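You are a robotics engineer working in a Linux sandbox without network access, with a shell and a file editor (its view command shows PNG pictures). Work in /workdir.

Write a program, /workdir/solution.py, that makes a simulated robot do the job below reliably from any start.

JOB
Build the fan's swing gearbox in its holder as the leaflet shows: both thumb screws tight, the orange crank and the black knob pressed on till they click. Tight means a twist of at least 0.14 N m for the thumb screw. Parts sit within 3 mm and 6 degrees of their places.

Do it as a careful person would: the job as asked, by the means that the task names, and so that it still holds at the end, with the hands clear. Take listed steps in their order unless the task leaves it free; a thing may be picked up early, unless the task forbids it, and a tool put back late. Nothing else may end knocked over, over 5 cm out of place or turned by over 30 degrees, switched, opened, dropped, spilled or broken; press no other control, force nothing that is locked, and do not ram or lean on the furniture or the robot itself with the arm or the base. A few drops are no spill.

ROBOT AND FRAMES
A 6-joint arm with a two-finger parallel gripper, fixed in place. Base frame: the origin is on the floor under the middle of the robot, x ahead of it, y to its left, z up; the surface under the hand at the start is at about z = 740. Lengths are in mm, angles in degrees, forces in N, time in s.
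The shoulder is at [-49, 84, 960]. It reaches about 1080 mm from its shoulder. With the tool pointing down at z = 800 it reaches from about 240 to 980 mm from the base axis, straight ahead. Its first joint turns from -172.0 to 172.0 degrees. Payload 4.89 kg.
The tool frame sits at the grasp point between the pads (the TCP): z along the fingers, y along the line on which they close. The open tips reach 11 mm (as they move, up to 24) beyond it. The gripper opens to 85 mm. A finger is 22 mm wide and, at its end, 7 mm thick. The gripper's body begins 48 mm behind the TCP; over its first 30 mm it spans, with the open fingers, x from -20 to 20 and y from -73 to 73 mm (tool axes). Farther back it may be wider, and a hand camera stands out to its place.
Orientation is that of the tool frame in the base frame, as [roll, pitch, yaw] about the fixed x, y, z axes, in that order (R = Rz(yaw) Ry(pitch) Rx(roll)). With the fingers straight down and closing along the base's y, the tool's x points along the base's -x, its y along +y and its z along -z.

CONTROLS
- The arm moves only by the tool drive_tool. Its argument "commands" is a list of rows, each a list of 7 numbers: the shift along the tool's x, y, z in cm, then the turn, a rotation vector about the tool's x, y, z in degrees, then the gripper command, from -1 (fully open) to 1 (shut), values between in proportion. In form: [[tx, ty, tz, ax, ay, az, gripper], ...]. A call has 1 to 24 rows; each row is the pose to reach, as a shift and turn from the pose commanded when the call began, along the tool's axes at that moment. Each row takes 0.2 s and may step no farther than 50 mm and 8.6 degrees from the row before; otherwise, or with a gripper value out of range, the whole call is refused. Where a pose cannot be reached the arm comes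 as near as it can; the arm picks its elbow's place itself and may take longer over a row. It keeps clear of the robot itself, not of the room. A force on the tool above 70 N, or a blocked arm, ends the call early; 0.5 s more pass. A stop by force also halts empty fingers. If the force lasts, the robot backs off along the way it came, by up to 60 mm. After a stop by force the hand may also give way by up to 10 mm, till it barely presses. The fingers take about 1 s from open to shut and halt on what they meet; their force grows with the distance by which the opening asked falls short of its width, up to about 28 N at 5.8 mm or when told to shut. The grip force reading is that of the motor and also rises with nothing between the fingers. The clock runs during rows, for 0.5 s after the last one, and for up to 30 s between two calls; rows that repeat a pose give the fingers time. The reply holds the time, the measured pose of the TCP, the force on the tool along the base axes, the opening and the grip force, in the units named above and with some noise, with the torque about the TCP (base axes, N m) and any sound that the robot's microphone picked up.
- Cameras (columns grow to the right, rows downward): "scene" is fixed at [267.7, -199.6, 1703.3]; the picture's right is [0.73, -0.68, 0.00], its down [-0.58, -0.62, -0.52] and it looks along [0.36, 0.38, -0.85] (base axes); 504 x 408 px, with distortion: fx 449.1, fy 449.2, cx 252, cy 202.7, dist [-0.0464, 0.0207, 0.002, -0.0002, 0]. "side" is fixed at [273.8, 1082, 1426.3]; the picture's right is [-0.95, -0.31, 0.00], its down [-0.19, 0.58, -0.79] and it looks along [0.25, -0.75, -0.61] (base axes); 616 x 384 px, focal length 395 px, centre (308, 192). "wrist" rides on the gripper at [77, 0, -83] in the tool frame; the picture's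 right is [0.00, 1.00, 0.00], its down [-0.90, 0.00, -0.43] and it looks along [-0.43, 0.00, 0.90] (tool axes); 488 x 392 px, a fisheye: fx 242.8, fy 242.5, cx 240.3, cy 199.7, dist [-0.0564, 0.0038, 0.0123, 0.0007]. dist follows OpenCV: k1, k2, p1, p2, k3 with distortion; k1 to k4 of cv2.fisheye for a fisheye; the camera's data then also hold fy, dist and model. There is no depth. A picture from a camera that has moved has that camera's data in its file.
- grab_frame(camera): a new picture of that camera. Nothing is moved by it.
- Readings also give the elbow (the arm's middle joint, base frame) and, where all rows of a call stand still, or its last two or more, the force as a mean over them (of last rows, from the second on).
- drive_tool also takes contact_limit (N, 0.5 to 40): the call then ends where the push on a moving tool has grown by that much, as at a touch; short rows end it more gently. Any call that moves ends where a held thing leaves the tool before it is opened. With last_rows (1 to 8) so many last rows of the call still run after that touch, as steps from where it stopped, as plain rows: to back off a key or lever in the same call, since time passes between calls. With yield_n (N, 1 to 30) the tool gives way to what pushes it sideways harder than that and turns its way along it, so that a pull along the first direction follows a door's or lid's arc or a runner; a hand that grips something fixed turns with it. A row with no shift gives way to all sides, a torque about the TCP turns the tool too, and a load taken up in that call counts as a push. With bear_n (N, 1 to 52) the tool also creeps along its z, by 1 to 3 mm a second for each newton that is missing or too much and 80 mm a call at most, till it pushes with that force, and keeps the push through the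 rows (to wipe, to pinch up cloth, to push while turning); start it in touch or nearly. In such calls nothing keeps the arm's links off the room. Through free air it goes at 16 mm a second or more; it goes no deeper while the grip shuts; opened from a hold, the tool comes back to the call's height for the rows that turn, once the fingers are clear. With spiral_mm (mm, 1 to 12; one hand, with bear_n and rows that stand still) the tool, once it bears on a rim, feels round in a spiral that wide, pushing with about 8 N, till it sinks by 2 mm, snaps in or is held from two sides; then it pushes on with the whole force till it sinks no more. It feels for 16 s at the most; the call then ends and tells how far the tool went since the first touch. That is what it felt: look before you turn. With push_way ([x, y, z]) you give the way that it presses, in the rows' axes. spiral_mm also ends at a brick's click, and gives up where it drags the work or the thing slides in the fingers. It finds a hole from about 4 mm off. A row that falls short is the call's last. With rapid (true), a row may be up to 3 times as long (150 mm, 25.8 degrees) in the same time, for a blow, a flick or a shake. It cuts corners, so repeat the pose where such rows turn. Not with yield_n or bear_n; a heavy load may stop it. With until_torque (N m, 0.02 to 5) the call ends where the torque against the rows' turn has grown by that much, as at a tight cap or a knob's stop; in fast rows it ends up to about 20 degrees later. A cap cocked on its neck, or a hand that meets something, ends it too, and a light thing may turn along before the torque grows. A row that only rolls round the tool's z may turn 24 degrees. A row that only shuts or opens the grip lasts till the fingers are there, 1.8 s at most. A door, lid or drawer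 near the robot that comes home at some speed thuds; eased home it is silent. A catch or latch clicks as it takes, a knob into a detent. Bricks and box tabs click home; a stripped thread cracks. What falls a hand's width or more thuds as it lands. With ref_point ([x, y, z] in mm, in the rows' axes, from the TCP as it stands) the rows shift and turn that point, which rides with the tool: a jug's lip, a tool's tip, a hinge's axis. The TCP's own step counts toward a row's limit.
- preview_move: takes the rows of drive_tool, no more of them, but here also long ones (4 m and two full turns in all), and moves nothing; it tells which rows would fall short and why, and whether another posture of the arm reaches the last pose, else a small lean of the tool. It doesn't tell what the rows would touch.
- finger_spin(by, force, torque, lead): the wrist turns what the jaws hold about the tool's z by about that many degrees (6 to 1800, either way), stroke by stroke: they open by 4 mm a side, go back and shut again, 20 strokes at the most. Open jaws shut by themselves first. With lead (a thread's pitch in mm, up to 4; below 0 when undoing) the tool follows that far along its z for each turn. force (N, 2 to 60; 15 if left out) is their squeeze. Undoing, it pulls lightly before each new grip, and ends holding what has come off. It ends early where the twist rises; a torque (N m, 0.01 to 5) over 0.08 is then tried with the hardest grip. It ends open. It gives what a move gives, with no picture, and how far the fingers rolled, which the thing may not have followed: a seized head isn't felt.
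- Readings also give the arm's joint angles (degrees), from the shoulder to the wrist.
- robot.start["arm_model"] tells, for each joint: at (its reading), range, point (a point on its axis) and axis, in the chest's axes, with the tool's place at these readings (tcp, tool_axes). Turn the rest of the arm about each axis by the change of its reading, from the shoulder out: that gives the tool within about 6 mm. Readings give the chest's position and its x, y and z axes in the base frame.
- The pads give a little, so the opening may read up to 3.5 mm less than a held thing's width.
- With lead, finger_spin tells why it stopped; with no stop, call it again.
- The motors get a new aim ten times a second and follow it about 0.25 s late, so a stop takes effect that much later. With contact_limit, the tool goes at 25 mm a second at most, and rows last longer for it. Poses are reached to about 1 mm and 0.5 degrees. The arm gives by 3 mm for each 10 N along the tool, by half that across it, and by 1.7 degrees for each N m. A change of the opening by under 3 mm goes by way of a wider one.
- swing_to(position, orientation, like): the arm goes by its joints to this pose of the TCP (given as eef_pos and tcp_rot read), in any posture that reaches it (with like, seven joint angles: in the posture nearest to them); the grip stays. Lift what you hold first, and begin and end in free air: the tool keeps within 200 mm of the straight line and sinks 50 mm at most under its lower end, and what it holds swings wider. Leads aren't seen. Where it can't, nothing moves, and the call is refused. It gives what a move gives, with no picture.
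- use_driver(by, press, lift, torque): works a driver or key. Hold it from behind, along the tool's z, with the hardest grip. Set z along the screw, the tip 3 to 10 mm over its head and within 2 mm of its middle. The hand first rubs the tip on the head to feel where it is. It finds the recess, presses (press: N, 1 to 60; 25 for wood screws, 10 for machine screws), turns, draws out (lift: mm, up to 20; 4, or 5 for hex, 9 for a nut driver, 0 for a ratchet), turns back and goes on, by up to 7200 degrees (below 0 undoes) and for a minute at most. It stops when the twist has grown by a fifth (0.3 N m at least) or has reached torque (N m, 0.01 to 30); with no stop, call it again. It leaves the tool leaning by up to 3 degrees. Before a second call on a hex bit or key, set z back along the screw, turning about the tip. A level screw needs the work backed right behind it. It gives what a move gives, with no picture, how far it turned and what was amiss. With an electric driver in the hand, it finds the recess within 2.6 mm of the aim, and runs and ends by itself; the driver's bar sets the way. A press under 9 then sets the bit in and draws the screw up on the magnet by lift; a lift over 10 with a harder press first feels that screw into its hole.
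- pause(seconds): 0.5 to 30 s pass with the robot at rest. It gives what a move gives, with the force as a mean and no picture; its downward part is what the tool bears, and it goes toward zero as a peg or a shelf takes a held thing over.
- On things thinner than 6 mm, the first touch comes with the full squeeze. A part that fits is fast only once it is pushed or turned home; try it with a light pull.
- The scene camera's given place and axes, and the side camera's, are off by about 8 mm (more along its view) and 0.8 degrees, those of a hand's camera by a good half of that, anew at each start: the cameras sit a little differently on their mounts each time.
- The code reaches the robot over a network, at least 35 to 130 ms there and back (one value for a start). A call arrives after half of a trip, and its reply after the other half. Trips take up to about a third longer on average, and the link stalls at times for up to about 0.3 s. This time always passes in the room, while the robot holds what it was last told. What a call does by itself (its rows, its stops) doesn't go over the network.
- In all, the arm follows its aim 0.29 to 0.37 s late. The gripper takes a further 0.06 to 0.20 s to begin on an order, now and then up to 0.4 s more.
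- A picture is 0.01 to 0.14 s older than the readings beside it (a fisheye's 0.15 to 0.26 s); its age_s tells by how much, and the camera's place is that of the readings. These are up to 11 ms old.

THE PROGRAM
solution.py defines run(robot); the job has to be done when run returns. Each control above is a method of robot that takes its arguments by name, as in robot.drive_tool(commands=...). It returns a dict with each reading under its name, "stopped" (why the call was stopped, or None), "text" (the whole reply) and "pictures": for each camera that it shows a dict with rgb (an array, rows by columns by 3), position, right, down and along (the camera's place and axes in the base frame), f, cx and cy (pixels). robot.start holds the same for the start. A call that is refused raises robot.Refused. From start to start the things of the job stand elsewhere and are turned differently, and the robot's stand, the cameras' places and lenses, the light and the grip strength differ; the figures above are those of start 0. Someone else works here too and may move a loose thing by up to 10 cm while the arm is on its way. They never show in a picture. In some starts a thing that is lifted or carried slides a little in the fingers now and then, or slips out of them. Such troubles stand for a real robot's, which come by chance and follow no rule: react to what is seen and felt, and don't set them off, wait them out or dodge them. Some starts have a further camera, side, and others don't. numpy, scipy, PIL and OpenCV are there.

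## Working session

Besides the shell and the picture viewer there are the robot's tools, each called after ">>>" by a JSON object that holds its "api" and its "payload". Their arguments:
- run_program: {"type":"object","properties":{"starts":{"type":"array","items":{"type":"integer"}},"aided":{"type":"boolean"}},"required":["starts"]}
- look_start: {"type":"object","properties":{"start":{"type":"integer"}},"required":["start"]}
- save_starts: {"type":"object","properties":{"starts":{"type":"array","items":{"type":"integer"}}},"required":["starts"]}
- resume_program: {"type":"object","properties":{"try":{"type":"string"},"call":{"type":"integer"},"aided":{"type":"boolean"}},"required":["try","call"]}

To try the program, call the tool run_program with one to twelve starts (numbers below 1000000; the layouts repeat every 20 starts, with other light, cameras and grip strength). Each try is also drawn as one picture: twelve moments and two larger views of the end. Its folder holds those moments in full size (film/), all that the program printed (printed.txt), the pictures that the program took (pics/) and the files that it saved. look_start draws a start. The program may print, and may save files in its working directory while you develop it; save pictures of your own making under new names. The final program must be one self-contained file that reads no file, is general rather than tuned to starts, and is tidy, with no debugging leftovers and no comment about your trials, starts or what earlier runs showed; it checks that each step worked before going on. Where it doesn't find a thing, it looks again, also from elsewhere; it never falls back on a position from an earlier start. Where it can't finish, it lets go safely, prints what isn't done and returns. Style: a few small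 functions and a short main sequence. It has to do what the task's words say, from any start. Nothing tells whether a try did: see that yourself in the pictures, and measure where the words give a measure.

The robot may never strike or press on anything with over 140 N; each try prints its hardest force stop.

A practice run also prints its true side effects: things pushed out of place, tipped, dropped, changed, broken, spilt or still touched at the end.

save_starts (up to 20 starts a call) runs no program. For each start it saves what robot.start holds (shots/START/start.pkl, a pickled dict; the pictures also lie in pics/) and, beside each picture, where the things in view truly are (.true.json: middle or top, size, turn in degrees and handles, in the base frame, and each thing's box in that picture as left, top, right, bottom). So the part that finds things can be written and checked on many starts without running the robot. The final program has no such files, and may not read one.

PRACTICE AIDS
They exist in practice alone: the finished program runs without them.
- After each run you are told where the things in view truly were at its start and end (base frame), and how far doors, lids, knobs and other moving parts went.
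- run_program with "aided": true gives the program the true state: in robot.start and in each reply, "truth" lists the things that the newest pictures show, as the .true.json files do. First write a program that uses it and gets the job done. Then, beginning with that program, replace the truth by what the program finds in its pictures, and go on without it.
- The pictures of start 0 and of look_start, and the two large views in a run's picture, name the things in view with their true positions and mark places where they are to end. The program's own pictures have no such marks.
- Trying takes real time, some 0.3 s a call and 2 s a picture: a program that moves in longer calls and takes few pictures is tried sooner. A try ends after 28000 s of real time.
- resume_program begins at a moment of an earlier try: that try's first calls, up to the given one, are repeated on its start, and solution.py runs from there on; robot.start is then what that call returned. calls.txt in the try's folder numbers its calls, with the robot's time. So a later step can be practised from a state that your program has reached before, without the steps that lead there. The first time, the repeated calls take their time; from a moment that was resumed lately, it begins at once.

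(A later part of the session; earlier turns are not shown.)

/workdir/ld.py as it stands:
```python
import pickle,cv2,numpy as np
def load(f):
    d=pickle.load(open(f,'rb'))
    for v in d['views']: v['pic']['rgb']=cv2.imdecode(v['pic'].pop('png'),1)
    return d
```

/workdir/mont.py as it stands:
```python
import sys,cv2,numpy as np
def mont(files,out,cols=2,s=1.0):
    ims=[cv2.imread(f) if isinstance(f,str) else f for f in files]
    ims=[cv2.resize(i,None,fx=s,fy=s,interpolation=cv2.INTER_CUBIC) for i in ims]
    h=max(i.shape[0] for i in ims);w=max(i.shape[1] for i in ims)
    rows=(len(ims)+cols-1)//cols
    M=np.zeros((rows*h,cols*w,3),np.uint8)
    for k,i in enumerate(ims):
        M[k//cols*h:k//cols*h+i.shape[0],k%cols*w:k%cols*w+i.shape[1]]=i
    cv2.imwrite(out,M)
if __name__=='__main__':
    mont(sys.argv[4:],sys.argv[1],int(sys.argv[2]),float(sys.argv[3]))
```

```bash
cd /workdir && cat src/e_bench.py src/f_hand.py
```

```text
# ---------------------------------------------------------------- what is where

SURE, LIKELY, GONE = 0.55, 0.42, 0.3  # levels of likeness


class Thing:
    def __init__(self, kind, T):
        self.kind, self.pose, self.seat = kind, T, None

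    @property
    def middle(self):
        return apply(self.pose, self.kind.solid.middle)


def tidy(kind, T):
    """The same placement, told as upright as can be; a lathed part's y is level."""
    T = max(T @ kind.twins, key=lambda T: round(T[2, 2], 3))
    return T @ yawed((0, 0, 0), bearing(-T[2])) if kind.lathed else T


def at_rest(kind, T, level):
    """The nearest pose in which the part lies on a surface at that level."""
    T = tidy(kind, T)
    up, middle = max((T[:3, :3] @ rest[2, :3] for rest in kind.rests), key=lambda v: v[2]), apply(T, kind.solid.middle)
    T = pose(middle, unit(np.cross(up, UP)) * angle(up, UP)) @ pose(-middle) @ T
    return shifted(T, (level - apply(T, kind.solid.points)[:, 2].min()) * UP)


def turned_by_mark(mark, T, sights, yaws, reach):
    """T, turned by that yaw at which its mark shows best."""
    shifts = grid(steps(reach, 2), steps(reach, 2), [0])
    return max((T @ yawed((0, 0, 0), yaw) for yaw in yaws), key=lambda T: best_places(mark, sights, [T], shifts, 1 + reach / 6)[0][0])


class Bench:
    """The table and the things on it, as far as the pictures have shown them."""

    def __init__(self):
        self.table, self.things = 740.0, []

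    def add(self, kind, T):
        self.things.append(Thing(kind, T))
        return self.things[-1]

    def loose(self, kind):
        return [t for t in self.things if t.kind is kind and t.seat is None]

    def seated(self, kind):
        return [t for t in self.things if t.kind is kind and t.seat is not None]

    def room(self, centres, radii, skip=(), enough=25.0):
        """How far each ball is from the nearest thing, up to enough; the table doesn't count."""
        P, radii = centres.reshape(-1, 3), np.broadcast_to(radii, centres.shape[:-1]).ravel()
        room, (x, y, z) = np.full(len(P), enough), P.T.copy()
        for thing in self.things:
            outline = apply(thing.pose, thing.kind.solid.corners)
            near = np.flatnonzero(z - radii < outline[:, 2].max() + enough)
            aside = np.hypot(x[near] - outline[:, 0].mean(), y[near] - outline[:, 1].mean()) - radii[near]
            near = near[aside < thing.kind.solid.radius + enough]
            if len(near) and thing not in skip:
                room[near] = np.minimum(room[near], thing.kind.solid.distance(apply(inv(thing.pose), P[near])) - radii[near])
        return room.reshape(centres.shape[:-1])

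    def sights(self, views, centre, radius, skip=None, most=3):
        """The nearest views in which the hand doesn't hide the place."""
        def shows(view):
            return np.median(view.depth([], view.window([centre], 8))) > dist(centre, view.eye)

        near = itertools.islice(filter(shows, sorted(views, key=lambda v: dist(v.eye, centre))), most)
        return [Sight(view, centre, radius, [t for t in self.things if t is not skip]) for view in near]

    def spots(self, kind, views, rests):
        """Unexplained patches of the kind's colour, those of its size first: places, each with the slant to the eye."""
        known = [t for t in self.things if t.kind.colour == kind.colour or t.kind not in (HOLDER, CASE, COVER, *RESTS)]
        areas = [cv2.contourArea(cv2.convexHull(np.float32(apply(rest, kind.solid.points)[:, :2]))) for rest in rests]
        found = []
        for view in views:
            patches = ndimage.label(view.patches(kind.colour) & (ndimage.minimum_filter(view.depth(known), 5) > 5e3))[0]
            for label in 1 + np.flatnonzero(np.bincount(patches.ravel())[1:] > 15):
                ways = view.lens.rays[patches == label] @ view.camera[:3, :3].T
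                slant = ways.mean(0) / min(ways[:, 2].mean(), -0.1)
                place = view.eye + slant * (self.table + 10 - view.eye[2])
                far = dist(place, view.eye)
                misfit = abs(np.log(len(ways) * (far / view.lens.focal[0]) ** 2 / np.array(areas))).min()
                if misfit < 1.3 and np.hypot(*slant[:2]) < 1.6:
                    found.append((misfit + np.log(far), place, slant))
        spots = []
        for _, place, slant in sorted(found, key=lambda f: f[0]):
            if all(dist(place, p) > 0.3 * kind.solid.radius + 5 + 10 * np.hypot(*slant[:2]) for p, _ in spots):
                spots.append((place, slant))
        return spots

    def match(self, kind, views, place, slant, rests):
        """The best way for the kind to lie at a spot, as (likeness, pose)."""
        radius = kind.solid.radius
        grain, sights = max(1.5, radius / 14), self.sights(views, place, 1.5 * radius + 25)
        poses = [at_rest(kind, yawed((0, 0, 0), yaw) @ rest, self.table) for rest in rests
                 for yaw in ([0] if kind.lathed and abs(rest[2, 2]) > 0.99 else np.arange(0, 360, 100 * grain / radius))]
        middles = [apply(T, kind.solid.middle) for T in poses]
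        poses = [shifted(T, place + slant * (m[2] - place[2]) - m) for T, m in zip(poses, middles)]
        aside = steps(0.4 * radius + 2, grain)
        shifts = grid(aside, aside, np.arange(0, 21 if kind in PARTS else 1, max(3, 2 * grain))) @ [[1, 0, 0], [0, 1, 0], slant]
        rough = best_places(kind, sights, poses, shifts, grain)[:4] if sights else []
        fits = [self.fit(kind, T, sights, 1.5 * grain) for likeness, T in rough if likeness > GONE]
        return max(fits, key=lambda f: f[0], default=(0, None))

    def fit(self, kind, T, sights, reach):
        """Fit a pose closely, flat on the table unless it is clearly otherwise. Gives (likeness, pose)."""
        flat = refine(kind, at_rest(kind, T, self.table), sights, [4, 4, 1e-3, 1e-3, 1e-3, 15], reach=reach)
        if kind not in PARTS:
            return flat
        free = refine(kind, T, sights, [4, 4, 2, 4, 4, 15], reach=2 * reach)
        others = [t for t in self.things if t.kind in PARTS and t.seat is None]
        propped = self.room(apply(free[1], kind.solid.points), 0, others).min() < 3
        blocked = self.room(apply(flat[1], kind.solid.points), 0, others).min() < -1.5
        return max([flat, free], key=lambda f: f[0] + (f is flat) * (-0.1 if blocked else 0.04 if propped else 0.15))

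    def discover(self, kind, views, rests, least=LIKELY):
        """Add the likeliest thing of the kind that the views show and that is not yet known."""
        best = least, None
        for place, slant in self.spots(kind, views, rests):
            if best[0] < SURE:
                best = max(best, self.match(kind, views, place, slant, rests), key=lambda f: f[0])
        return None if best[1] is None else self.add(kind, best[1])

    def follow(self, thing, views, reach):
        """Measure a loose thing anew, within reach of where it was. Gives its likeness."""
        kind, middle = thing.kind, thing.middle
        sights = self.sights(views, middle, kind.solid.radius + reach + 8, thing)
        if not sights:
            return 0
        turns = [0] if kind.lathed else [0, -8, 8, 180, 172, 188][:6 // len(kind.twins)]
        poses = [pose(middle, turn * thing.pose[:3, 2]) @ pose(-middle) @ thing.pose for turn in turns]
        rough = best_places(kind, sights, poses, grid(steps(reach, 1), steps(reach, 1), steps(2 * len(sights) - 2, 2)), 1.5)
        likeness, T = max((self.fit(kind, T, sights, 1.5) for _, T in rough[:3]), key=lambda f: f[0])
        if likeness > LIKELY:
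            thing.pose = turned_by_mark(PIN, T, sights, range(0, 360, 2), 0) if kind is CRANK else T
        return likeness

    def discover_leaflet(self, holder, views):
        """The leaflet stands behind the holder, where its footprint hides the table from every view."""
        xs, ys = steps(800, 4), steps(600, 4)
        ground = apply(holder, grid(xs, ys, [PLATE.lo[2]]))
        bare = np.max([view.shows_table(ground) for view in views], 0).reshape(len(xs), len(ys))
        half = LEAFLET.solid.hi[0]
        outside, inside = [np.vstack([grid(steps(half, 20), [-rim], [0]), grid([-half - rim, half + rim], [15, 35, 55], [0])])
                           for rim in (6, -6)]
        places, found = grid(steps(400, 4), 280 + steps(180, 4), [0]), []
        for yaw in steps(20, 1):
            cells = [(places[:, None] + apply(yawed((800, 600, 0), yaw), rim)).T[:2] / 4 for rim in (outside, inside)]
            contrast = np.subtract(*[ndimage.map_coordinates(bare, c, order=1).mean(0) for c in cells])
            found.append((contrast.max(), holder @ yawed(places[contrast.argmax()], yaw)))
        contrast, T = max(found, key=lambda f: f[0])
        return self.add(LEAFLET, T @ pose(PLATE.lo[2] * UP, (-LEAFLET_LEAN, 0, 0))) if contrast > GONE else None


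# ---------------------------------------------------------------- the hand among the things

class Hand(Arm):
    """The arm with its camera, what it knows of the bench, and the part that it holds."""

    def __init__(self, robot):
        super().__init__(robot)
        self.bench, self.lens = Bench(), Lens(robot.start["pictures"]["wrist"], self.tool)
        self.held = self.grip = self.width = self.holder = None

    def call(self, name, **arguments):
        stopped = super().call(name, **arguments)
        if self.held:
            self.held.pose = self.tool @ self.grip
            if self.gap < self.width - 4.5 or "left the tool" in (stopped or ""):
                self.held = None
                raise Trouble("it slipped out of the fingers")
        return stopped

    def look(self):
        return View(self.lens, self.robot.grab_frame(camera="wrist")["pictures"]["wrist"], self.tool[:3, 3], self.gap)

    def room(self, poses, balls, skip, enough):
        """At each tool pose: the room toward the things, the room over the table, and the reach to spare."""
        spare, _, wrist = self.postures(poses)
        centres = np.hstack([balls[:, :3] @ poses[:, :3, :3].transpose(0, 2, 1) + poses[:, None, :3, 3], wrist[..., :3]])
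        radii = np.r_[balls[:, 3], wrist[0, :, 3]]
        return self.bench.room(centres, radii, [skip], enough).min(1), (centres[..., 2] - radii).min(1) - self.bench.table, spare

    def raised(self, poses):
        """The poses, each lifted till the hand and what it holds are well clear of everything."""
        poses, balls = np.array(poses), np.vstack([hand_balls(round(self.gap)), hand_balls(round(max(self.opening, self.gap)))])
        if self.held:
            balls = np.vstack([balls, np.pad(apply(self.grip, self.held.kind.solid.points[::5]), [(0, 0), (0, 1)])])
        low = np.arange(len(poses))
        while len(low):
            room, height, _ = self.room(poses[low], balls, self.held, 17.0)
            lack = np.maximum(16 - room, 34 - height)
            low = low[lack > 0]
            poses[low, 2, 3] += lack[lack > 0] + 2
        return poses

    def route(self, stops, step):
        """Rows that lead up, over everything on the way through the stops, and down to the last; None if out of reach."""
        fine = [T for a, b in zip([self.aim] + stops, stops) for T in self.line(a, b, step / 3, 2.5)]
        path = self.raised([self.aim] + fine)
        z, row = ndimage.maximum_filter1d(path[:, 2, 3], 5), np.arange(len(path))
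        z = np.minimum(np.maximum.accumulate(z), np.maximum.accumulate(z[::-1])[::-1])
        path[:, 2, 3] = (z - 7 * abs(row - row[:, None])).max(1)
        if self.postures(path)[0].min() > -6:
            rows = self.line(self.aim, path[0], step / 2) + [path[1], *path[3:-2:3], *path[max(len(path) - 3, 1):]]
            return rows + self.line(path[-1], stops[-1], 18) + [stops[-1]] * 2

    def travel(self, goal):
        step, outward = 27 if self.held else 42, bearing(goal[:3, 3] - self.base)
        detour = hand_down(apply(yawed(self.base * [1, 1, 0], outward), (550, 0, self.bench.table + 60)), outward)
        rows = self.route([goal], step) or self.route([detour, goal], step)
        if not rows or not self.drive(rows):
            raise Trouble("the way is not free")

    def look_from(self, T):
        self.travel(self.raised([self.within_reach(self.raised([T])[0])])[0])
        return self.look()

    def look_at(self, place, heading=None, aside=0.0):
        """A look from straight above, or from so far to the camera's side."""
        T = hand_down(place, bearing(self.holder[:3, 1]) if heading is None else heading)
        return self.look_from(T @ pose((-self.lens.mount[0, 3], aside, -45)))

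    def let_go(self):
        self.held = None
        self.fingers(self.gap + 6)


# ---------------------------------------------------------------- choosing a grasp

@functools.lru_cache(None)
def holds(kind):
    """Ways to hold a part: (cost, the tool's pose in the part's frame, width). A firm, centred hold costs little."""
    found = []
    for (frame, width, patch), flip, pitch in itertools.product(kind.pinches, (0, 180)[:2 - kind.lathed], range(0, 360, 15)):
        axes = pose(turn=(0, 0, flip)) @ pose(turn=(0, pitch, 0))
        P, weight = apply(inv(axes), patch), apply(inv(frame @ axes), kind.solid.middle)
        for x in P[:, 0].mean() + steps(np.ptp(P[:, 0]) / 2 + 8, 4):
            strip = P[abs(P[:, 0] - x) < 10.5]
            for depth in (2.5, 3.5, 4.5, 5.5, 7, 9, 12, 16, 22):
                tip = strip[:, 2].min() - 0.25 + depth
                touched, G = strip[strip[:, 2] < tip], frame @ axes @ pose((x, 0, tip - tip_depth(width)))
                spread, centre = np.linalg.norm(touched.std(0)), touched[:, 0].mean()
                if spread > 0.7 and tip < strip[:, 2].max() + 5:
                    found.append((3 / spread + 4 / depth + 0.12 * abs(centre - x) + 0.04 * abs(centre - weight[0]), G, width))
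    return found


def alike(kind, T, step=15):
    """All the poses that place a part just as T does."""
    return [T @ twin @ yawed((0, 0, 0), spin) for twin in kind.twins for spin in range(0, 360 if kind.lathed else 1, step)]


def free_spot(hand, thing):
    """A place on the table with room round it, in easy reach and not far from the thing."""
    spots = apply(hand.holder, grid(steps(400, 20), np.arange(-280, 40, 20), [PLATE.lo[2]]))
    room = np.minimum(hand.bench.room(spots, 0, [thing], 120.0), thing.kind.solid.radius + 50)
    awkward = np.maximum(abs(np.linalg.norm((spots - hand.base)[:, :2], axis=1) - 600) - 100, 0)
    return spots[np.argmax(room - 0.3 * awkward - 0.05 * np.linalg.norm(spots - thing.middle, axis=1))]


def destinations(hand, thing, target):
    """Where a part may be let go: poses, costs, heights over the resting place, and whether that is the target.

    Failing the target, it is set down on the table, turned as nearly as can be the way that it has to go in.
    """
    kind, spot, found = thing.kind, free_spot(hand, thing), []
    places = [] if target is None else [(T, 0, True) for T in alike(kind, target)]
    for rest in kind.rests:
        T = at_rest(kind, rest @ pose(-kind.solid.middle), 0)
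        cost = 10 + min(angle((rest @ twin)[2, :3], kind.seats[0][2, :3]) for twin in kind.twins) / 6
        places += [(yawed(spot, yaw) @ S, cost, False) for S in alike(kind, T)[::12 if kind.lathed else 1] for yaw in range(0, 360, 30)]
    for (T, cost, final), drop in itertools.product(places, (0, 1, 2.5, 5, 8, 11, 14, 18, 24, 32)):
        if drop <= (kind.entry - 2.5 if final else 14):
            found.append((shifted(T, drop * UP), cost + (drop > 0) * 2 + drop * (0.15 if final else 0.5), drop, final))
    return [np.array(column) for column in zip(*found)]


def lean_cost(z_parts):
    """The cost of a tool that leans, from the upward parts of its z axes."""
    lean = np.degrees(np.arccos(np.clip(-z_parts, -1, 1)))
    return np.where(lean < 72, lean / 20 + (lean / 35) ** 2, np.inf)


def cheapest(hand, thing, tools, costs, gaps, bound):
    """The tool pose that costs least, once the room for the hand on its way down is counted: (cost, index)."""
    spare, spin, _ = hand.postures(tools)
    costs = np.where(spare > 0, costs + lean_cost(tools[:, 2, 2]) + (spin / 200) ** 2, np.inf)
    balls, order, best = np.vstack([hand_balls(gaps[0])[::2], hand_balls(gaps[1])]), np.argsort(costs), (bound, None)
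    for some in np.array_split(order, 1 + len(order) // 40):
        total = costs[some]
        for lift in (0, 6, 14, 30, 60):
            some, total = some[total < best[0]], total[total < best[0]]
            if len(some):
                room, height, spare = hand.room(pose(lift * UP) @ tools[some], balls, thing, 12.0)
                tight = np.where((room > 0.5) & (height > 0.7) & (spare > 0), 3 / np.maximum(room, 0.5) - 0.25, np.inf)
                total = np.maximum(total, costs[some] + tight)
        if len(some) and total.min() < best[0]:
            best = total.min(), some[total.argmin()]
    return best


def choose_grasp(hand, thing, target):
    """The tool pose and width with which to take a part, so that it can be put down as wanted."""
    kind, best, choice = thing.kind, 60.0, None
    lies, (ends, end_costs, _, _) = np.array(alike(kind, tidy(kind, thing.pose))), destinations(hand, thing, target)
    ranked = [(cost + lean_cost(lies[:, 2] @ G[:, 2]).min() + (lean_cost(ends[:, 2] @ G[:, 2]) + end_costs).min(), cost, G, width)
              for cost, G, width in holds(kind) if (lies[:, 2] @ G[:, 2]).min() < -0.3]
    for least, cost, G, width in sorted(ranked, key=lambda r: r[0]):
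        if least + 0.3 > best:
            break
        balls = hand_balls(width + 6)
        if (kind.solid.distance(apply(G, balls[:, :3])) - balls[:, 3]).min() < 0.9:
            continue
        taking, lie = cheapest(hand, thing, lies @ G, cost, (width, width + 10), best)
        if lie is not None:
            total, end = cheapest(hand, thing, ends @ G, taking + end_costs, (width, width + 6), best)
            if end is not None:
                best, choice = total, (lies[lie] @ G, width)
    if choice is None:
        raise Trouble("the fingers can't get at it")
    return choice
```

```bash
cd /workdir && cat src/g_job.py dev_log.py lib.py
```

```text
# ---------------------------------------------------------------- looking round

def look_from_high(hand, place, heading, lean=0.0):
    """A look from a height at which the hand clears everything on the table."""
    hand.move(hand.within_reach(hand_down((*place[:2], hand.bench.table + 300), heading, lean)), rest=2)
    return hand.look()


def find_holder(hand):
    """Sweep round the robot till the holder is seen. Gives its rough pose."""
    bench, first = hand.bench, bearing(hand.tool[:3, 3] - hand.base)
    look_from_high(hand, hand.tool[:3, 3], first)
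    for heading in first + np.array([0, 30, -30, 60, -60, 90, -90]):
        view = look_from_high(hand, apply(yawed(hand.base, heading), (560, 0, 0)), heading)
        rough = Bench().discover(HOLDER, [view], HOLDER.rests)
        if rough:
            view = look_from_high(hand, rough.middle, heading)
            holder = Bench().discover(HOLDER, [view], HOLDER.rests)
            if holder and dist(holder.middle, rough.middle) < 30:
                return turned_by_mark(LABEL, holder.pose, bench.sights([view], holder.middle, 120), (0, 180), 6)
    raise Trouble("the holder is not to be seen")


def survey_views(hand):
    """Pictures that cover the table round the holder."""
    places = [(x, -90, 160) for x in (-330, -110, 110, 300)] + [(x, 130, 160) for x in (300, 110, -110, -330)]
    return [hand.look_from(hand_down(place, bearing(hand.holder[:3, 1]))) for place in apply(hand.holder, places)]


def note_fixtures(hand, views):
    bench = hand.bench
    bench.things, bench.table = [Thing(HOLDER, hand.holder), Thing(LABEL, hand.holder)], hand.holder[2, 3] + PLATE.lo[2]
    bench.discover_leaflet(hand.holder, views)


def survey(hand):
    """Find the holder, calibrate the camera on it, and note where everything lies."""
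    bench, hand.holder = hand.bench, find_holder(hand)
    outward, ahead = bearing(hand.holder[:3, 3] - hand.base), bearing(hand.holder[:3, 1])
    high = [look_from_high(hand, apply(hand.holder, (x, 60, 0)), ahead, 15) for x in (150, -150)]
    note_fixtures(hand, high)
    wide = survey_views(hand)
    close = [hand.look_from(hand_down(hand.holder[:3, 3], outward + turn, lean) @ pose((-40, 0, -height)))
             for turn, lean, height in ((0, 0, 150), (-130, 0, 90), (-80, 25, 85), (0, 25, 85), (80, 25, 85), (120, 0, 90))]
    hand.holder = calibrate(hand.lens, high + wide + close, hand.holder)
    note_fixtures(hand, wide)
    for kind in RESTS + sorted(PARTS, key=lambda k: -np.prod(k.solid.hi - k.solid.lo)):
        for _ in kind.seats or [None]:
            bench.discover(kind, wide, kind.rests[kind is WORM:][:1])
    for kind in PARTS:
        for _ in kind.seats[len(bench.loose(kind)):]:
            bench.discover(kind, wide, kind.rests)


def locate(hand, kind, thing=None):
    """Measure a loose part from close above, and seek it if it is not where it was. Gives it with the views."""
    bench = hand.bench
    for _ in range(4):
        thing = thing or next(iter(bench.loose(kind)), None) or bench.discover(kind, survey_views(hand), kind.rests)
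        if thing:
            views = [hand.look_at(thing.middle)]
            if bench.follow(thing, views, 5) < SURE:
                views += [hand.look_at(thing.middle, aside=aside) for aside in (-70, 70)]
                bench.things.remove(thing)
                thing = bench.discover(kind, views, kind.rests)
            if thing:
                return thing, views
    raise Trouble("it is not to be found")


def measure_works(hand, views):
    """Measure the case, which has play in the holder, and the lean of the shafts in it."""
    def sights(thing):
        others = [t for t in hand.bench.things if t not in (thing, hand.held)]
        return [Sight(view, thing.middle, thing.kind.solid.radius + 8,
                      others + ([Thing(hand.held.kind, view.tool @ hand.grip)] if hand.held else [])) for view in views]

    bench = hand.bench
    for case in bench.seated(CASE):
        case.pose = refine(CASE, case.pose, sights(case), [1, 1, 1e-3, 1e-3, 1e-3, 1])[1]
        for thing in bench.things:
            if thing.seat is not None:
                thing.pose = case.pose @ thing.seat
    for shaft in bench.seated(SPINDLE) + bench.seated(GEAR):
        play, seen = 1 if bench.seated(COVER) else 5, sights(shaft)
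        leans = [shaft.pose @ pose(turn=turn) for turn in grid(steps(play, 1), steps(play, 1), [0]) if dist(turn, 0) <= play]
        rough = best_places(shaft.kind, seen, leans, np.zeros((1, 3)), 1)[0][1]
        shaft.pose = refine(shaft.kind, rough, seen, [0.1, 0.1, 1e-3, 1, 1, 1e-3], pivot=(0, 0, 5), reach=1)[1]


def measure_grip(hand, view):
    """Measure how the part sits in the fingers; it can slide and turn only along the pads."""
    thing, T = hand.held, view.tool @ hand.grip
    sights = [Sight(view, thing.middle, thing.kind.solid.radius + 15, [])]
    kept = refine(thing.kind, T, sights, [0.3, 0.1, 0.01, 0.05, 0.1, 0.5], view.tool, reach=1)
    hand.grip = inv(view.tool) @ kept[1]


# ---------------------------------------------------------------- moving a part

PECKS = [np.zeros(3)] + [apply(yawed((0, 0, 0), 137.5 * n), (0.55 * n ** 0.5, 0, 0)) for n in range(1, 16)]


def target_of(hand, seat):
    if seat is not None:
        return next((case.pose for case in hand.bench.seated(CASE)), hand.holder) @ seat


def take(hand, thing, views, seat):
    """Grasp a part so that it can go to its seat, after a last look at it."""
    for _ in range(3):
        grasp, width = choose_grasp(hand, thing, target_of(hand, seat))
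        hand.opening, before = min(width + 10, 85), Thing(thing.kind, thing.pose)
        hand.travel(hand.raised([grasp])[0])
        views = views[-2:] + [hand.look()]
        if hand.bench.follow(thing, views, 3) < LIKELY:
            raise Trouble("it has moved")
        thing.pose = min(alike(thing.kind, thing.pose, 1), key=lambda T: dist(T[:3, :3], before.pose[:3, :3]))
        if dist(thing.middle, before.middle) < 2.5 and dist(turn_of(thing.pose @ inv(before.pose)), 0) < 6:
            break
    grasp = thing.pose @ inv(before.pose) @ grasp
    hand.move(shifted(grasp, (hand.aim[2, 3] - grasp[2, 3] - 8) * UP))
    if not hand.move(grasp, 5, 1, contact_limit=4) and dist(hand.tool[:3, 3], grasp[:3, 3]) > 1.5:
        raise Trouble("the fingers met something")
    hand.fingers(0)
    if not -4 < hand.gap - width < 2.5:
        hand.fingers(max(hand.gap, width) + 8)
        raise Trouble("the fingers didn't close on it")
    grip = inv(hand.tool) @ thing.pose
    grip[1, 3] = (inv(grasp) @ thing.pose)[1, 3]
    hand.held, hand.grip, hand.width = thing, grip, width


def choose_end(hand, seat):
    """Where to let the held part go: its pose there, its height over its rest, and whether that is the seat."""
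    ends, costs, drops, final = destinations(hand, hand.held, target_of(hand, seat))
    tools = ends @ inv(hand.grip)
    costs = costs + 0.3 * np.linalg.norm((tools - hand.aim)[:, :3, :3], axis=(1, 2))
    end = cheapest(hand, hand.held, tools, costs, (hand.width, hand.width + 6), np.inf)[1]
    if end is None:
        raise Trouble("there is no way to put it down")
    return shifted(ends[end], -drops[end] * UP), drops[end], final[end]


def way_in(hand, kind, end):
    """Heights over the seat, each with the offset that lines the part up with a leaning shaft there."""
    way = [(0, 0, 0)]
    for shaft in hand.bench.seated(GEAR) + hand.bench.seated(SPINDLE):
        top = apply(shaft.pose, shaft.kind.solid.hi * UP)
        plumb = apply(target_of(hand, shaft.seat), shaft.kind.solid.hi * UP)
        if kind is COVER or dist(plumb[:2], end[:2, 3]) < 3:
            way += [(*(top - plumb)[:2], top[2] - end[2, 3] + more) for more in (-2.5, 1.5)]
    return np.array(way, float)


def lower(hand, end, drop):
    """Lower the held part into its seat by feel, trying round about wherever it is held up."""
    def tool_at(height, aside):
        return shifted(goal, aside + [np.interp(height, way[:, 2], way[:, 0]), np.interp(height, way[:, 2], way[:, 1]), height])

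    kind = hand.held.kind
    goal, way = end @ inv(hand.grip), way_in(hand, kind, end)
    height = lowest = kind.entry
    centre, tries = np.zeros(3), 0
    hand.move(tool_at(hand.aim[2, 3] - goal[2, 3], centre), 8)
    while tries < len(PECKS):
        aside = centre + PECKS[tries]
        hand.move(tool_at(height + 3, aside), 5, 1, contact_limit=5)
        heights = np.linspace(hand.aim[2, 3] - goal[2, 3], drop or -1.5, 3 + int((height - drop) / 1.5 + 2))[1:]
        hand.drive([tool_at(h, aside) for h in heights], contact_limit=3)
        height = hand.tool[2, 3] - goal[2, 3]
        if height < drop + 1.2:
            return True
        if height < lowest - 2:
            centre, lowest, tries = aside, height, 0
        tries += 1
        hand.rise(2.5)
    return False


def put(hand, seat):
    """Put the held part into its seat or, where this grasp won't do, on the table. True if it is seated."""
    thing = hand.held
    end, drop, final = choose_end(hand, seat)
    if final:
        heading = bearing(-(end @ inv(hand.grip))[:3, 0])
        views = [hand.look_at(end[:3, 3] + thing.kind.entry * UP, heading)]
        hand.travel(hand.raised([shifted(end, thing.kind.entry * UP) @ inv(hand.grip)])[0])
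        views.append(hand.look())
        measure_grip(hand, views[-1])
        measure_works(hand, views)
        end, drop, final = choose_end(hand, seat)
    if not final:
        goal = shifted(end, (drop or -1) * UP) @ inv(hand.grip)
        hand.travel(hand.raised([goal])[0])
        hand.move(goal, 3, contact_limit=2.5)
    elif not lower(hand, end, drop):
        raise Trouble("it doesn't go in")
    hand.let_go()
    thing.pose, thing.seat = end, seat if final else None
    return final


def is_seated(hand, thing):
    view = hand.look_from(hand.aim)
    return True


def in_the_way(hand, kind, seat):
    """A loose part that lies where this one has to go."""
    points = np.vstack([apply(shifted(target_of(hand, seat), lift * UP), kind.solid.points) for lift in (0, 10, 20)])
    return next((t for other in PARTS for t in hand.bench.loose(other)
                 if other is not kind and other.solid.distance(apply(inv(t.pose), points)).min() < 4), None)


def install(hand, kind, seat):
    for _ in range(10):
        try:
            if not hand.held:
                blocker = in_the_way(hand, kind, seat)
                goal = None if blocker else seat
                thing, views = locate(hand, blocker.kind if blocker else kind, blocker)
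                take(hand, thing, views, goal)
            if put(hand, goal) and is_seated(hand, thing):
                return
        except Trouble as trouble:
            print(f"The {kind.name}: {trouble}.")
            goal = None
    raise Trouble(f"the {kind.name} could not be fitted")


# ---------------------------------------------------------------- the screws

def tighten(hand, screw):
    """Run a thumb screw down in long strokes, then twist it tight."""
    def rolled(spin, sunk):
        return shifted(level, -sunk * UP) @ yawed((0, 0, 0), spin)

    level = hand_down(apply(screw.pose, (0, 0, 19.5 + tip_depth(21.5))), bearing(screw.middle - hand.base))
    level, sunk = level @ yawed((0, 0, 0), -hand.postures([level])[1][0]), 0.0
    hand.opening = 30
    hand.travel(hand.raised([rolled(-150, 0)])[0])
    if not hand.move(rolled(-150, 0), 5, contact_limit=4):
        raise Trouble("the fingers met something")
    for _ in range(12):
        hand.fingers(17.5)
        free = hand.drive([rolled(spin, sunk + (spin + 150) / 360 * 0.7) for spin in range(-135, 151, 15)], until_torque=0.08)
        sunk = min(sunk + 0.58, 4.2)
        hand.fingers(30)
        back = np.linspace(hand.postures([hand.aim])[1][0], -150 if free else 0, 15)
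        hand.drive([hand.aim @ yawed((0, 0, 0), spin - back[0]) for spin in back[1:]] + [rolled(back[-1], sunk)])
        if not free:
            break
    tight = 0
    for _ in range(8):
        stopped = hand.call("finger_spin", by=200, force=60, torque=0.2, lead=0.7)
        hand.aim = hand.tool
        tight = tight + 1 if "rose to the torque" in (stopped or "") else 0
        if tight == 2:
            return
    raise Trouble("a thumb screw doesn't get tight")


def run(robot):
    hand = Hand(robot)
    try:
        survey(hand)
        for kind in PARTS:
            for seat in kind.seats:
                install(hand, kind, seat)
            if kind is SCREW:
                for screw in hand.bench.seated(SCREW):
                    tighten(hand, screw)
    except Trouble as trouble:
        print(f"Not done: {trouble}.")
    hand.rise(100)


# ================= development wrapper
import pickle, time, traceback
_LOG=[]; _V=[]; _S={'truth':[], 'ctx':[]}
np.set_printoptions(precision=2,suppress=True,linewidth=200)
def _log(*a):
    h=_S.get('hand'); _LOG.append(f"[{_S.get('n',0)} {h.reading['time_s'] if h else 0:.0f}s] "+' '*len(_S['ctx'])+' '.join(str(x) for x in a))
def _state(h): return dict(things=[(t.kind.name,t.pose.copy(),t.seat) for t in h.bench.things],held=h.bench.things.index(h.held) if h.held else None,grip=h.grip,width=h.width,table=h.bench.table,holder=h.holder,mount=h.lens.mount,aim=h.aim)
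def _err(t):
    c=[u for u in _S['truth'] if u['name']==t.kind.name]
    if not c: return ''
    u=min(c,key=lambda u:dist(u['centre'],t.middle)); return f"err {(t.middle-u['centre']).round(1)} tilt {angle(tidy(t.kind,t.pose)[:3,2],UP):.0f}/{u['tilt']}"+('' if t.kind.lathed else f" yaw {bearing(t.pose[:3,0]):.0f}/{u['yaw']:.0f}")
class _Robot:
    def __init__(s,r): s.r=r; s.start=r.start; s.Refused=r.Refused
    def __getattr__(s,n):
        def f(**k):
            r=getattr(s.r,n)(**k); _S['n']=_S.get('n',0)+1; h=_S['hand']
            if r.get('truth'): _S['truth']=r['truth']
            if n=='grab_frame':
                pic=dict(r['pictures']['wrist']); pic['png']=cv2.imencode('.png',pic.pop('rgb'))[1]
                _V.append(dict(tag=tuple(_S['ctx']),n=_S['n'],pic=pic,reading={k:v for k,v in h.reading.items() if k not in('pictures','truth')},truth=r.get('truth',[]),state=_state(h)))
            elif r['stopped'] or r.get('heard') or 'lower' in _S['ctx'][-1:] and k.get('contact_limit')!=5 and 'contact_limit' in k or n!='drive_tool':
                t=h.held; p=''
                if t:
                    T=pose(r['eef_pos'],Rotation.from_euler('xyz',r['tcp_rot'],degrees=True).as_rotvec(degrees=True))@h.grip
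                    p=f"at {apply(inv(target_of(h,np.eye(4))),T[:3,3]).round(2)} "+_err(Thing(t.kind,T))
                _log('  >',n[:6],p,'F',r['ft_force'],'gap',r['finger_gap'],r.get('heard',''),r.get('fingers rolled',''),(r['stopped'] or '').replace('stopped in ','').replace('the force on the tool changed by as much as was asked','touch').split('; the comm')[0][:90])
            return r
        return f
def _wrap(name,after=None,owner=None):
    f=getattr(owner,name) if owner else globals()[name]
    def g(*a,**k):
        _S['ctx'].append(name if name!='install' else a[1].name); t=time.process_time()
        if name=='install': _log('==',a[1].name)
        try: r=f(*a,**k)
        except Trouble as e:
            if not hasattr(e,'told'): e.told=1; _log('TROUBLE',name,e)
            raise
        finally: _S['ctx'].pop()
        if after: _log(name,f'v{len(_V)-1}',after(r,*a,**k),f'cpu {time.process_time()-t:.0f}' if time.process_time()-t>4 else '')
        return r
    if owner: setattr(owner,name,g)
    else: globals()[name]=g
_init=Hand.__init__
def _i(s,r): _S['hand']=s; _init(s,r)
Hand.__init__=_i
_wrap('install'); _wrap('survey',lambda r,h:f"{h.holder[:3,3]} {bearing(h.holder[:3,0]):.2f}"); _wrap('locate'); _wrap('put'); _wrap('tighten',lambda r,h,s:_err(s))
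_wrap('take',lambda r,h,t,*a:f"w {h.width} gap {h.gap} gf {h.reading['grip_force']} lean {angle(h.tool[:3,2],-UP):.0f} tip {apply(inv(h.grip),(0,0,tip_depth(h.width))).round(1)} "+_err(t))
_wrap('lower',lambda r,h,e,d:f"{r} drop {d}")
_wrap('is_seated',lambda r,h,t:f"{r} "+_err(t))
_wrap('choose_end',lambda r,h,s:f"drop {r[1]} final {r[2]} head {bearing(-(inv(h.holder)@r[0]@inv(h.grip))[:3,0]):.0f} lean {angle((r[0]@inv(h.grip))[:3,2],-UP):.0f}")
_wrap('measure_grip',lambda r,h,v:f"{r} mid {apply(h.grip,h.held.kind.solid.middle)} "+_err(Thing(h.held.kind,h.tool@h.grip)))
_wrap('measure_works',lambda r,h,v:' | '.join(f"{t.kind.name.split()[-1]} {apply(inv(h.holder if t.kind is CASE else target_of(h,t.seat))@t.pose,t.kind.solid.hi*UP)[:2]} {bearing((inv(h.holder)@t.pose)[:3,0]):.1f} "+_err(t).split(']')[-1] for k in(CASE,SPINDLE,GEAR) for t in h.bench.seated(k)))
_wrap('follow',lambda r,b,t,*a:f"{r:.2f} "+_err(t),Bench)
_wrap('discover',lambda r,b,k,*a:f"{k.name} "+(_err(r) if r else 'NONE'),Bench)
_run=run
def run(robot):
    try: _run(_Robot(robot))
    except Exception: _log(traceback.format_exc()); print(traceback.format_exc()[-600:])
    finally:
        _log('cpu',time.process_time()); open('log.txt','w').write('\n'.join(_LOG)+'\n'); pickle.dump(dict(views=_V,state=_state(_S['hand']),truth=_S['truth']),open('data.pkl','wb'))
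from ld import *
from mont import mont
import glob,time
for f in sorted(glob.glob('/workdir/src/[a-z]_*.py')): exec(compile(open(f).read(),f,'exec'))
np.set_printoptions(precision=2,suppress=True,linewidth=200)
def tool_of(r): return pose(r['eef_pos'],Rotation.from_euler('xyz',r['tcp_rot'],degrees=True).as_rotvec(degrees=True))
def views_of(d):
    v=d['views'][0]; lens=Lens(v['pic'],tool_of(v['reading'])); V=[]
    for v in d['views']:
        V.append(View(lens,v['pic'],v['reading']['eef_pos'],v['reading']['finger_gap'])); V[-1].tag=v['tag']; V[-1].truth=v['truth']
    return lens,V
def crop(view,solid,T,n=240,world=None,text=None,pad=16,dots=True):
    sg=Sight(view,apply(T,solid.middle),solid.radius+5,world or []); P,uv,nn,far=sg.edges(solid,T); uv=uv[sg.depth[sg.index(uv)]>far]; al=view.project(apply(T,solid.points)); lo,hi=al.min(0),al.max(0); s=n/(max(hi-lo)+pad); o=(lo+hi)/2-n/2/s
    im=cv2.warpAffine(np.clip(view.rgb[...,::-1],0,255).astype(np.uint8),np.array([[s,0,-o[0]*s],[0,s,-o[1]*s]]),(n,n),flags=cv2.INTER_CUBIC)
    for p in uv[:len(uv)*dots]: cv2.circle(im,tuple(np.round((p-o)*s).astype(int).tolist()),1,(255,0,255),-1)
    if text: cv2.putText(im,text,(2,12),0,.42,(255,255,255),1,cv2.LINE_AA)
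    return im
KIND={k.name:k for k in PARTS}
def true_pose(t):
    k=KIND[t['name']]; T=yawed(t['centre'],t['yaw'])
    if k is WORM: T=T@pose(turn=(90,0,0))
    elif t['tilt']>170: T=T@pose(turn=(0,180,0))
    return T@pose(-k.solid.middle-[0,0,.5*(k in(GEAR,SPINDLE))])
ALL={k.name:k for k in PARTS+RESTS+[HOLDER,LABEL,LEAFLET]}
def bench_of(f,lens=None):
    m,tb,th=pickle.load(open(f,'rb')); b=Bench(); b.table=tb
    if lens: lens.mount=m
    for n,T in th: b.add(ALL[n],T)
    return b
def state_bench(st):
    b=Bench(); b.table=st['table']
    for n,T,seat in st['things']: b.add(ALL[n],T).seat=seat
    return b
def run_of(name):
    d=load(f'/workdir/runs/{name}/data.pkl'); lens,V=views_of(d); lens.mount=d['state']['mount']
    for v,r in zip(V,d['views']): v.state=r['state']; v.reading=r['reading']; v.n=r['n']
    return d,V
```

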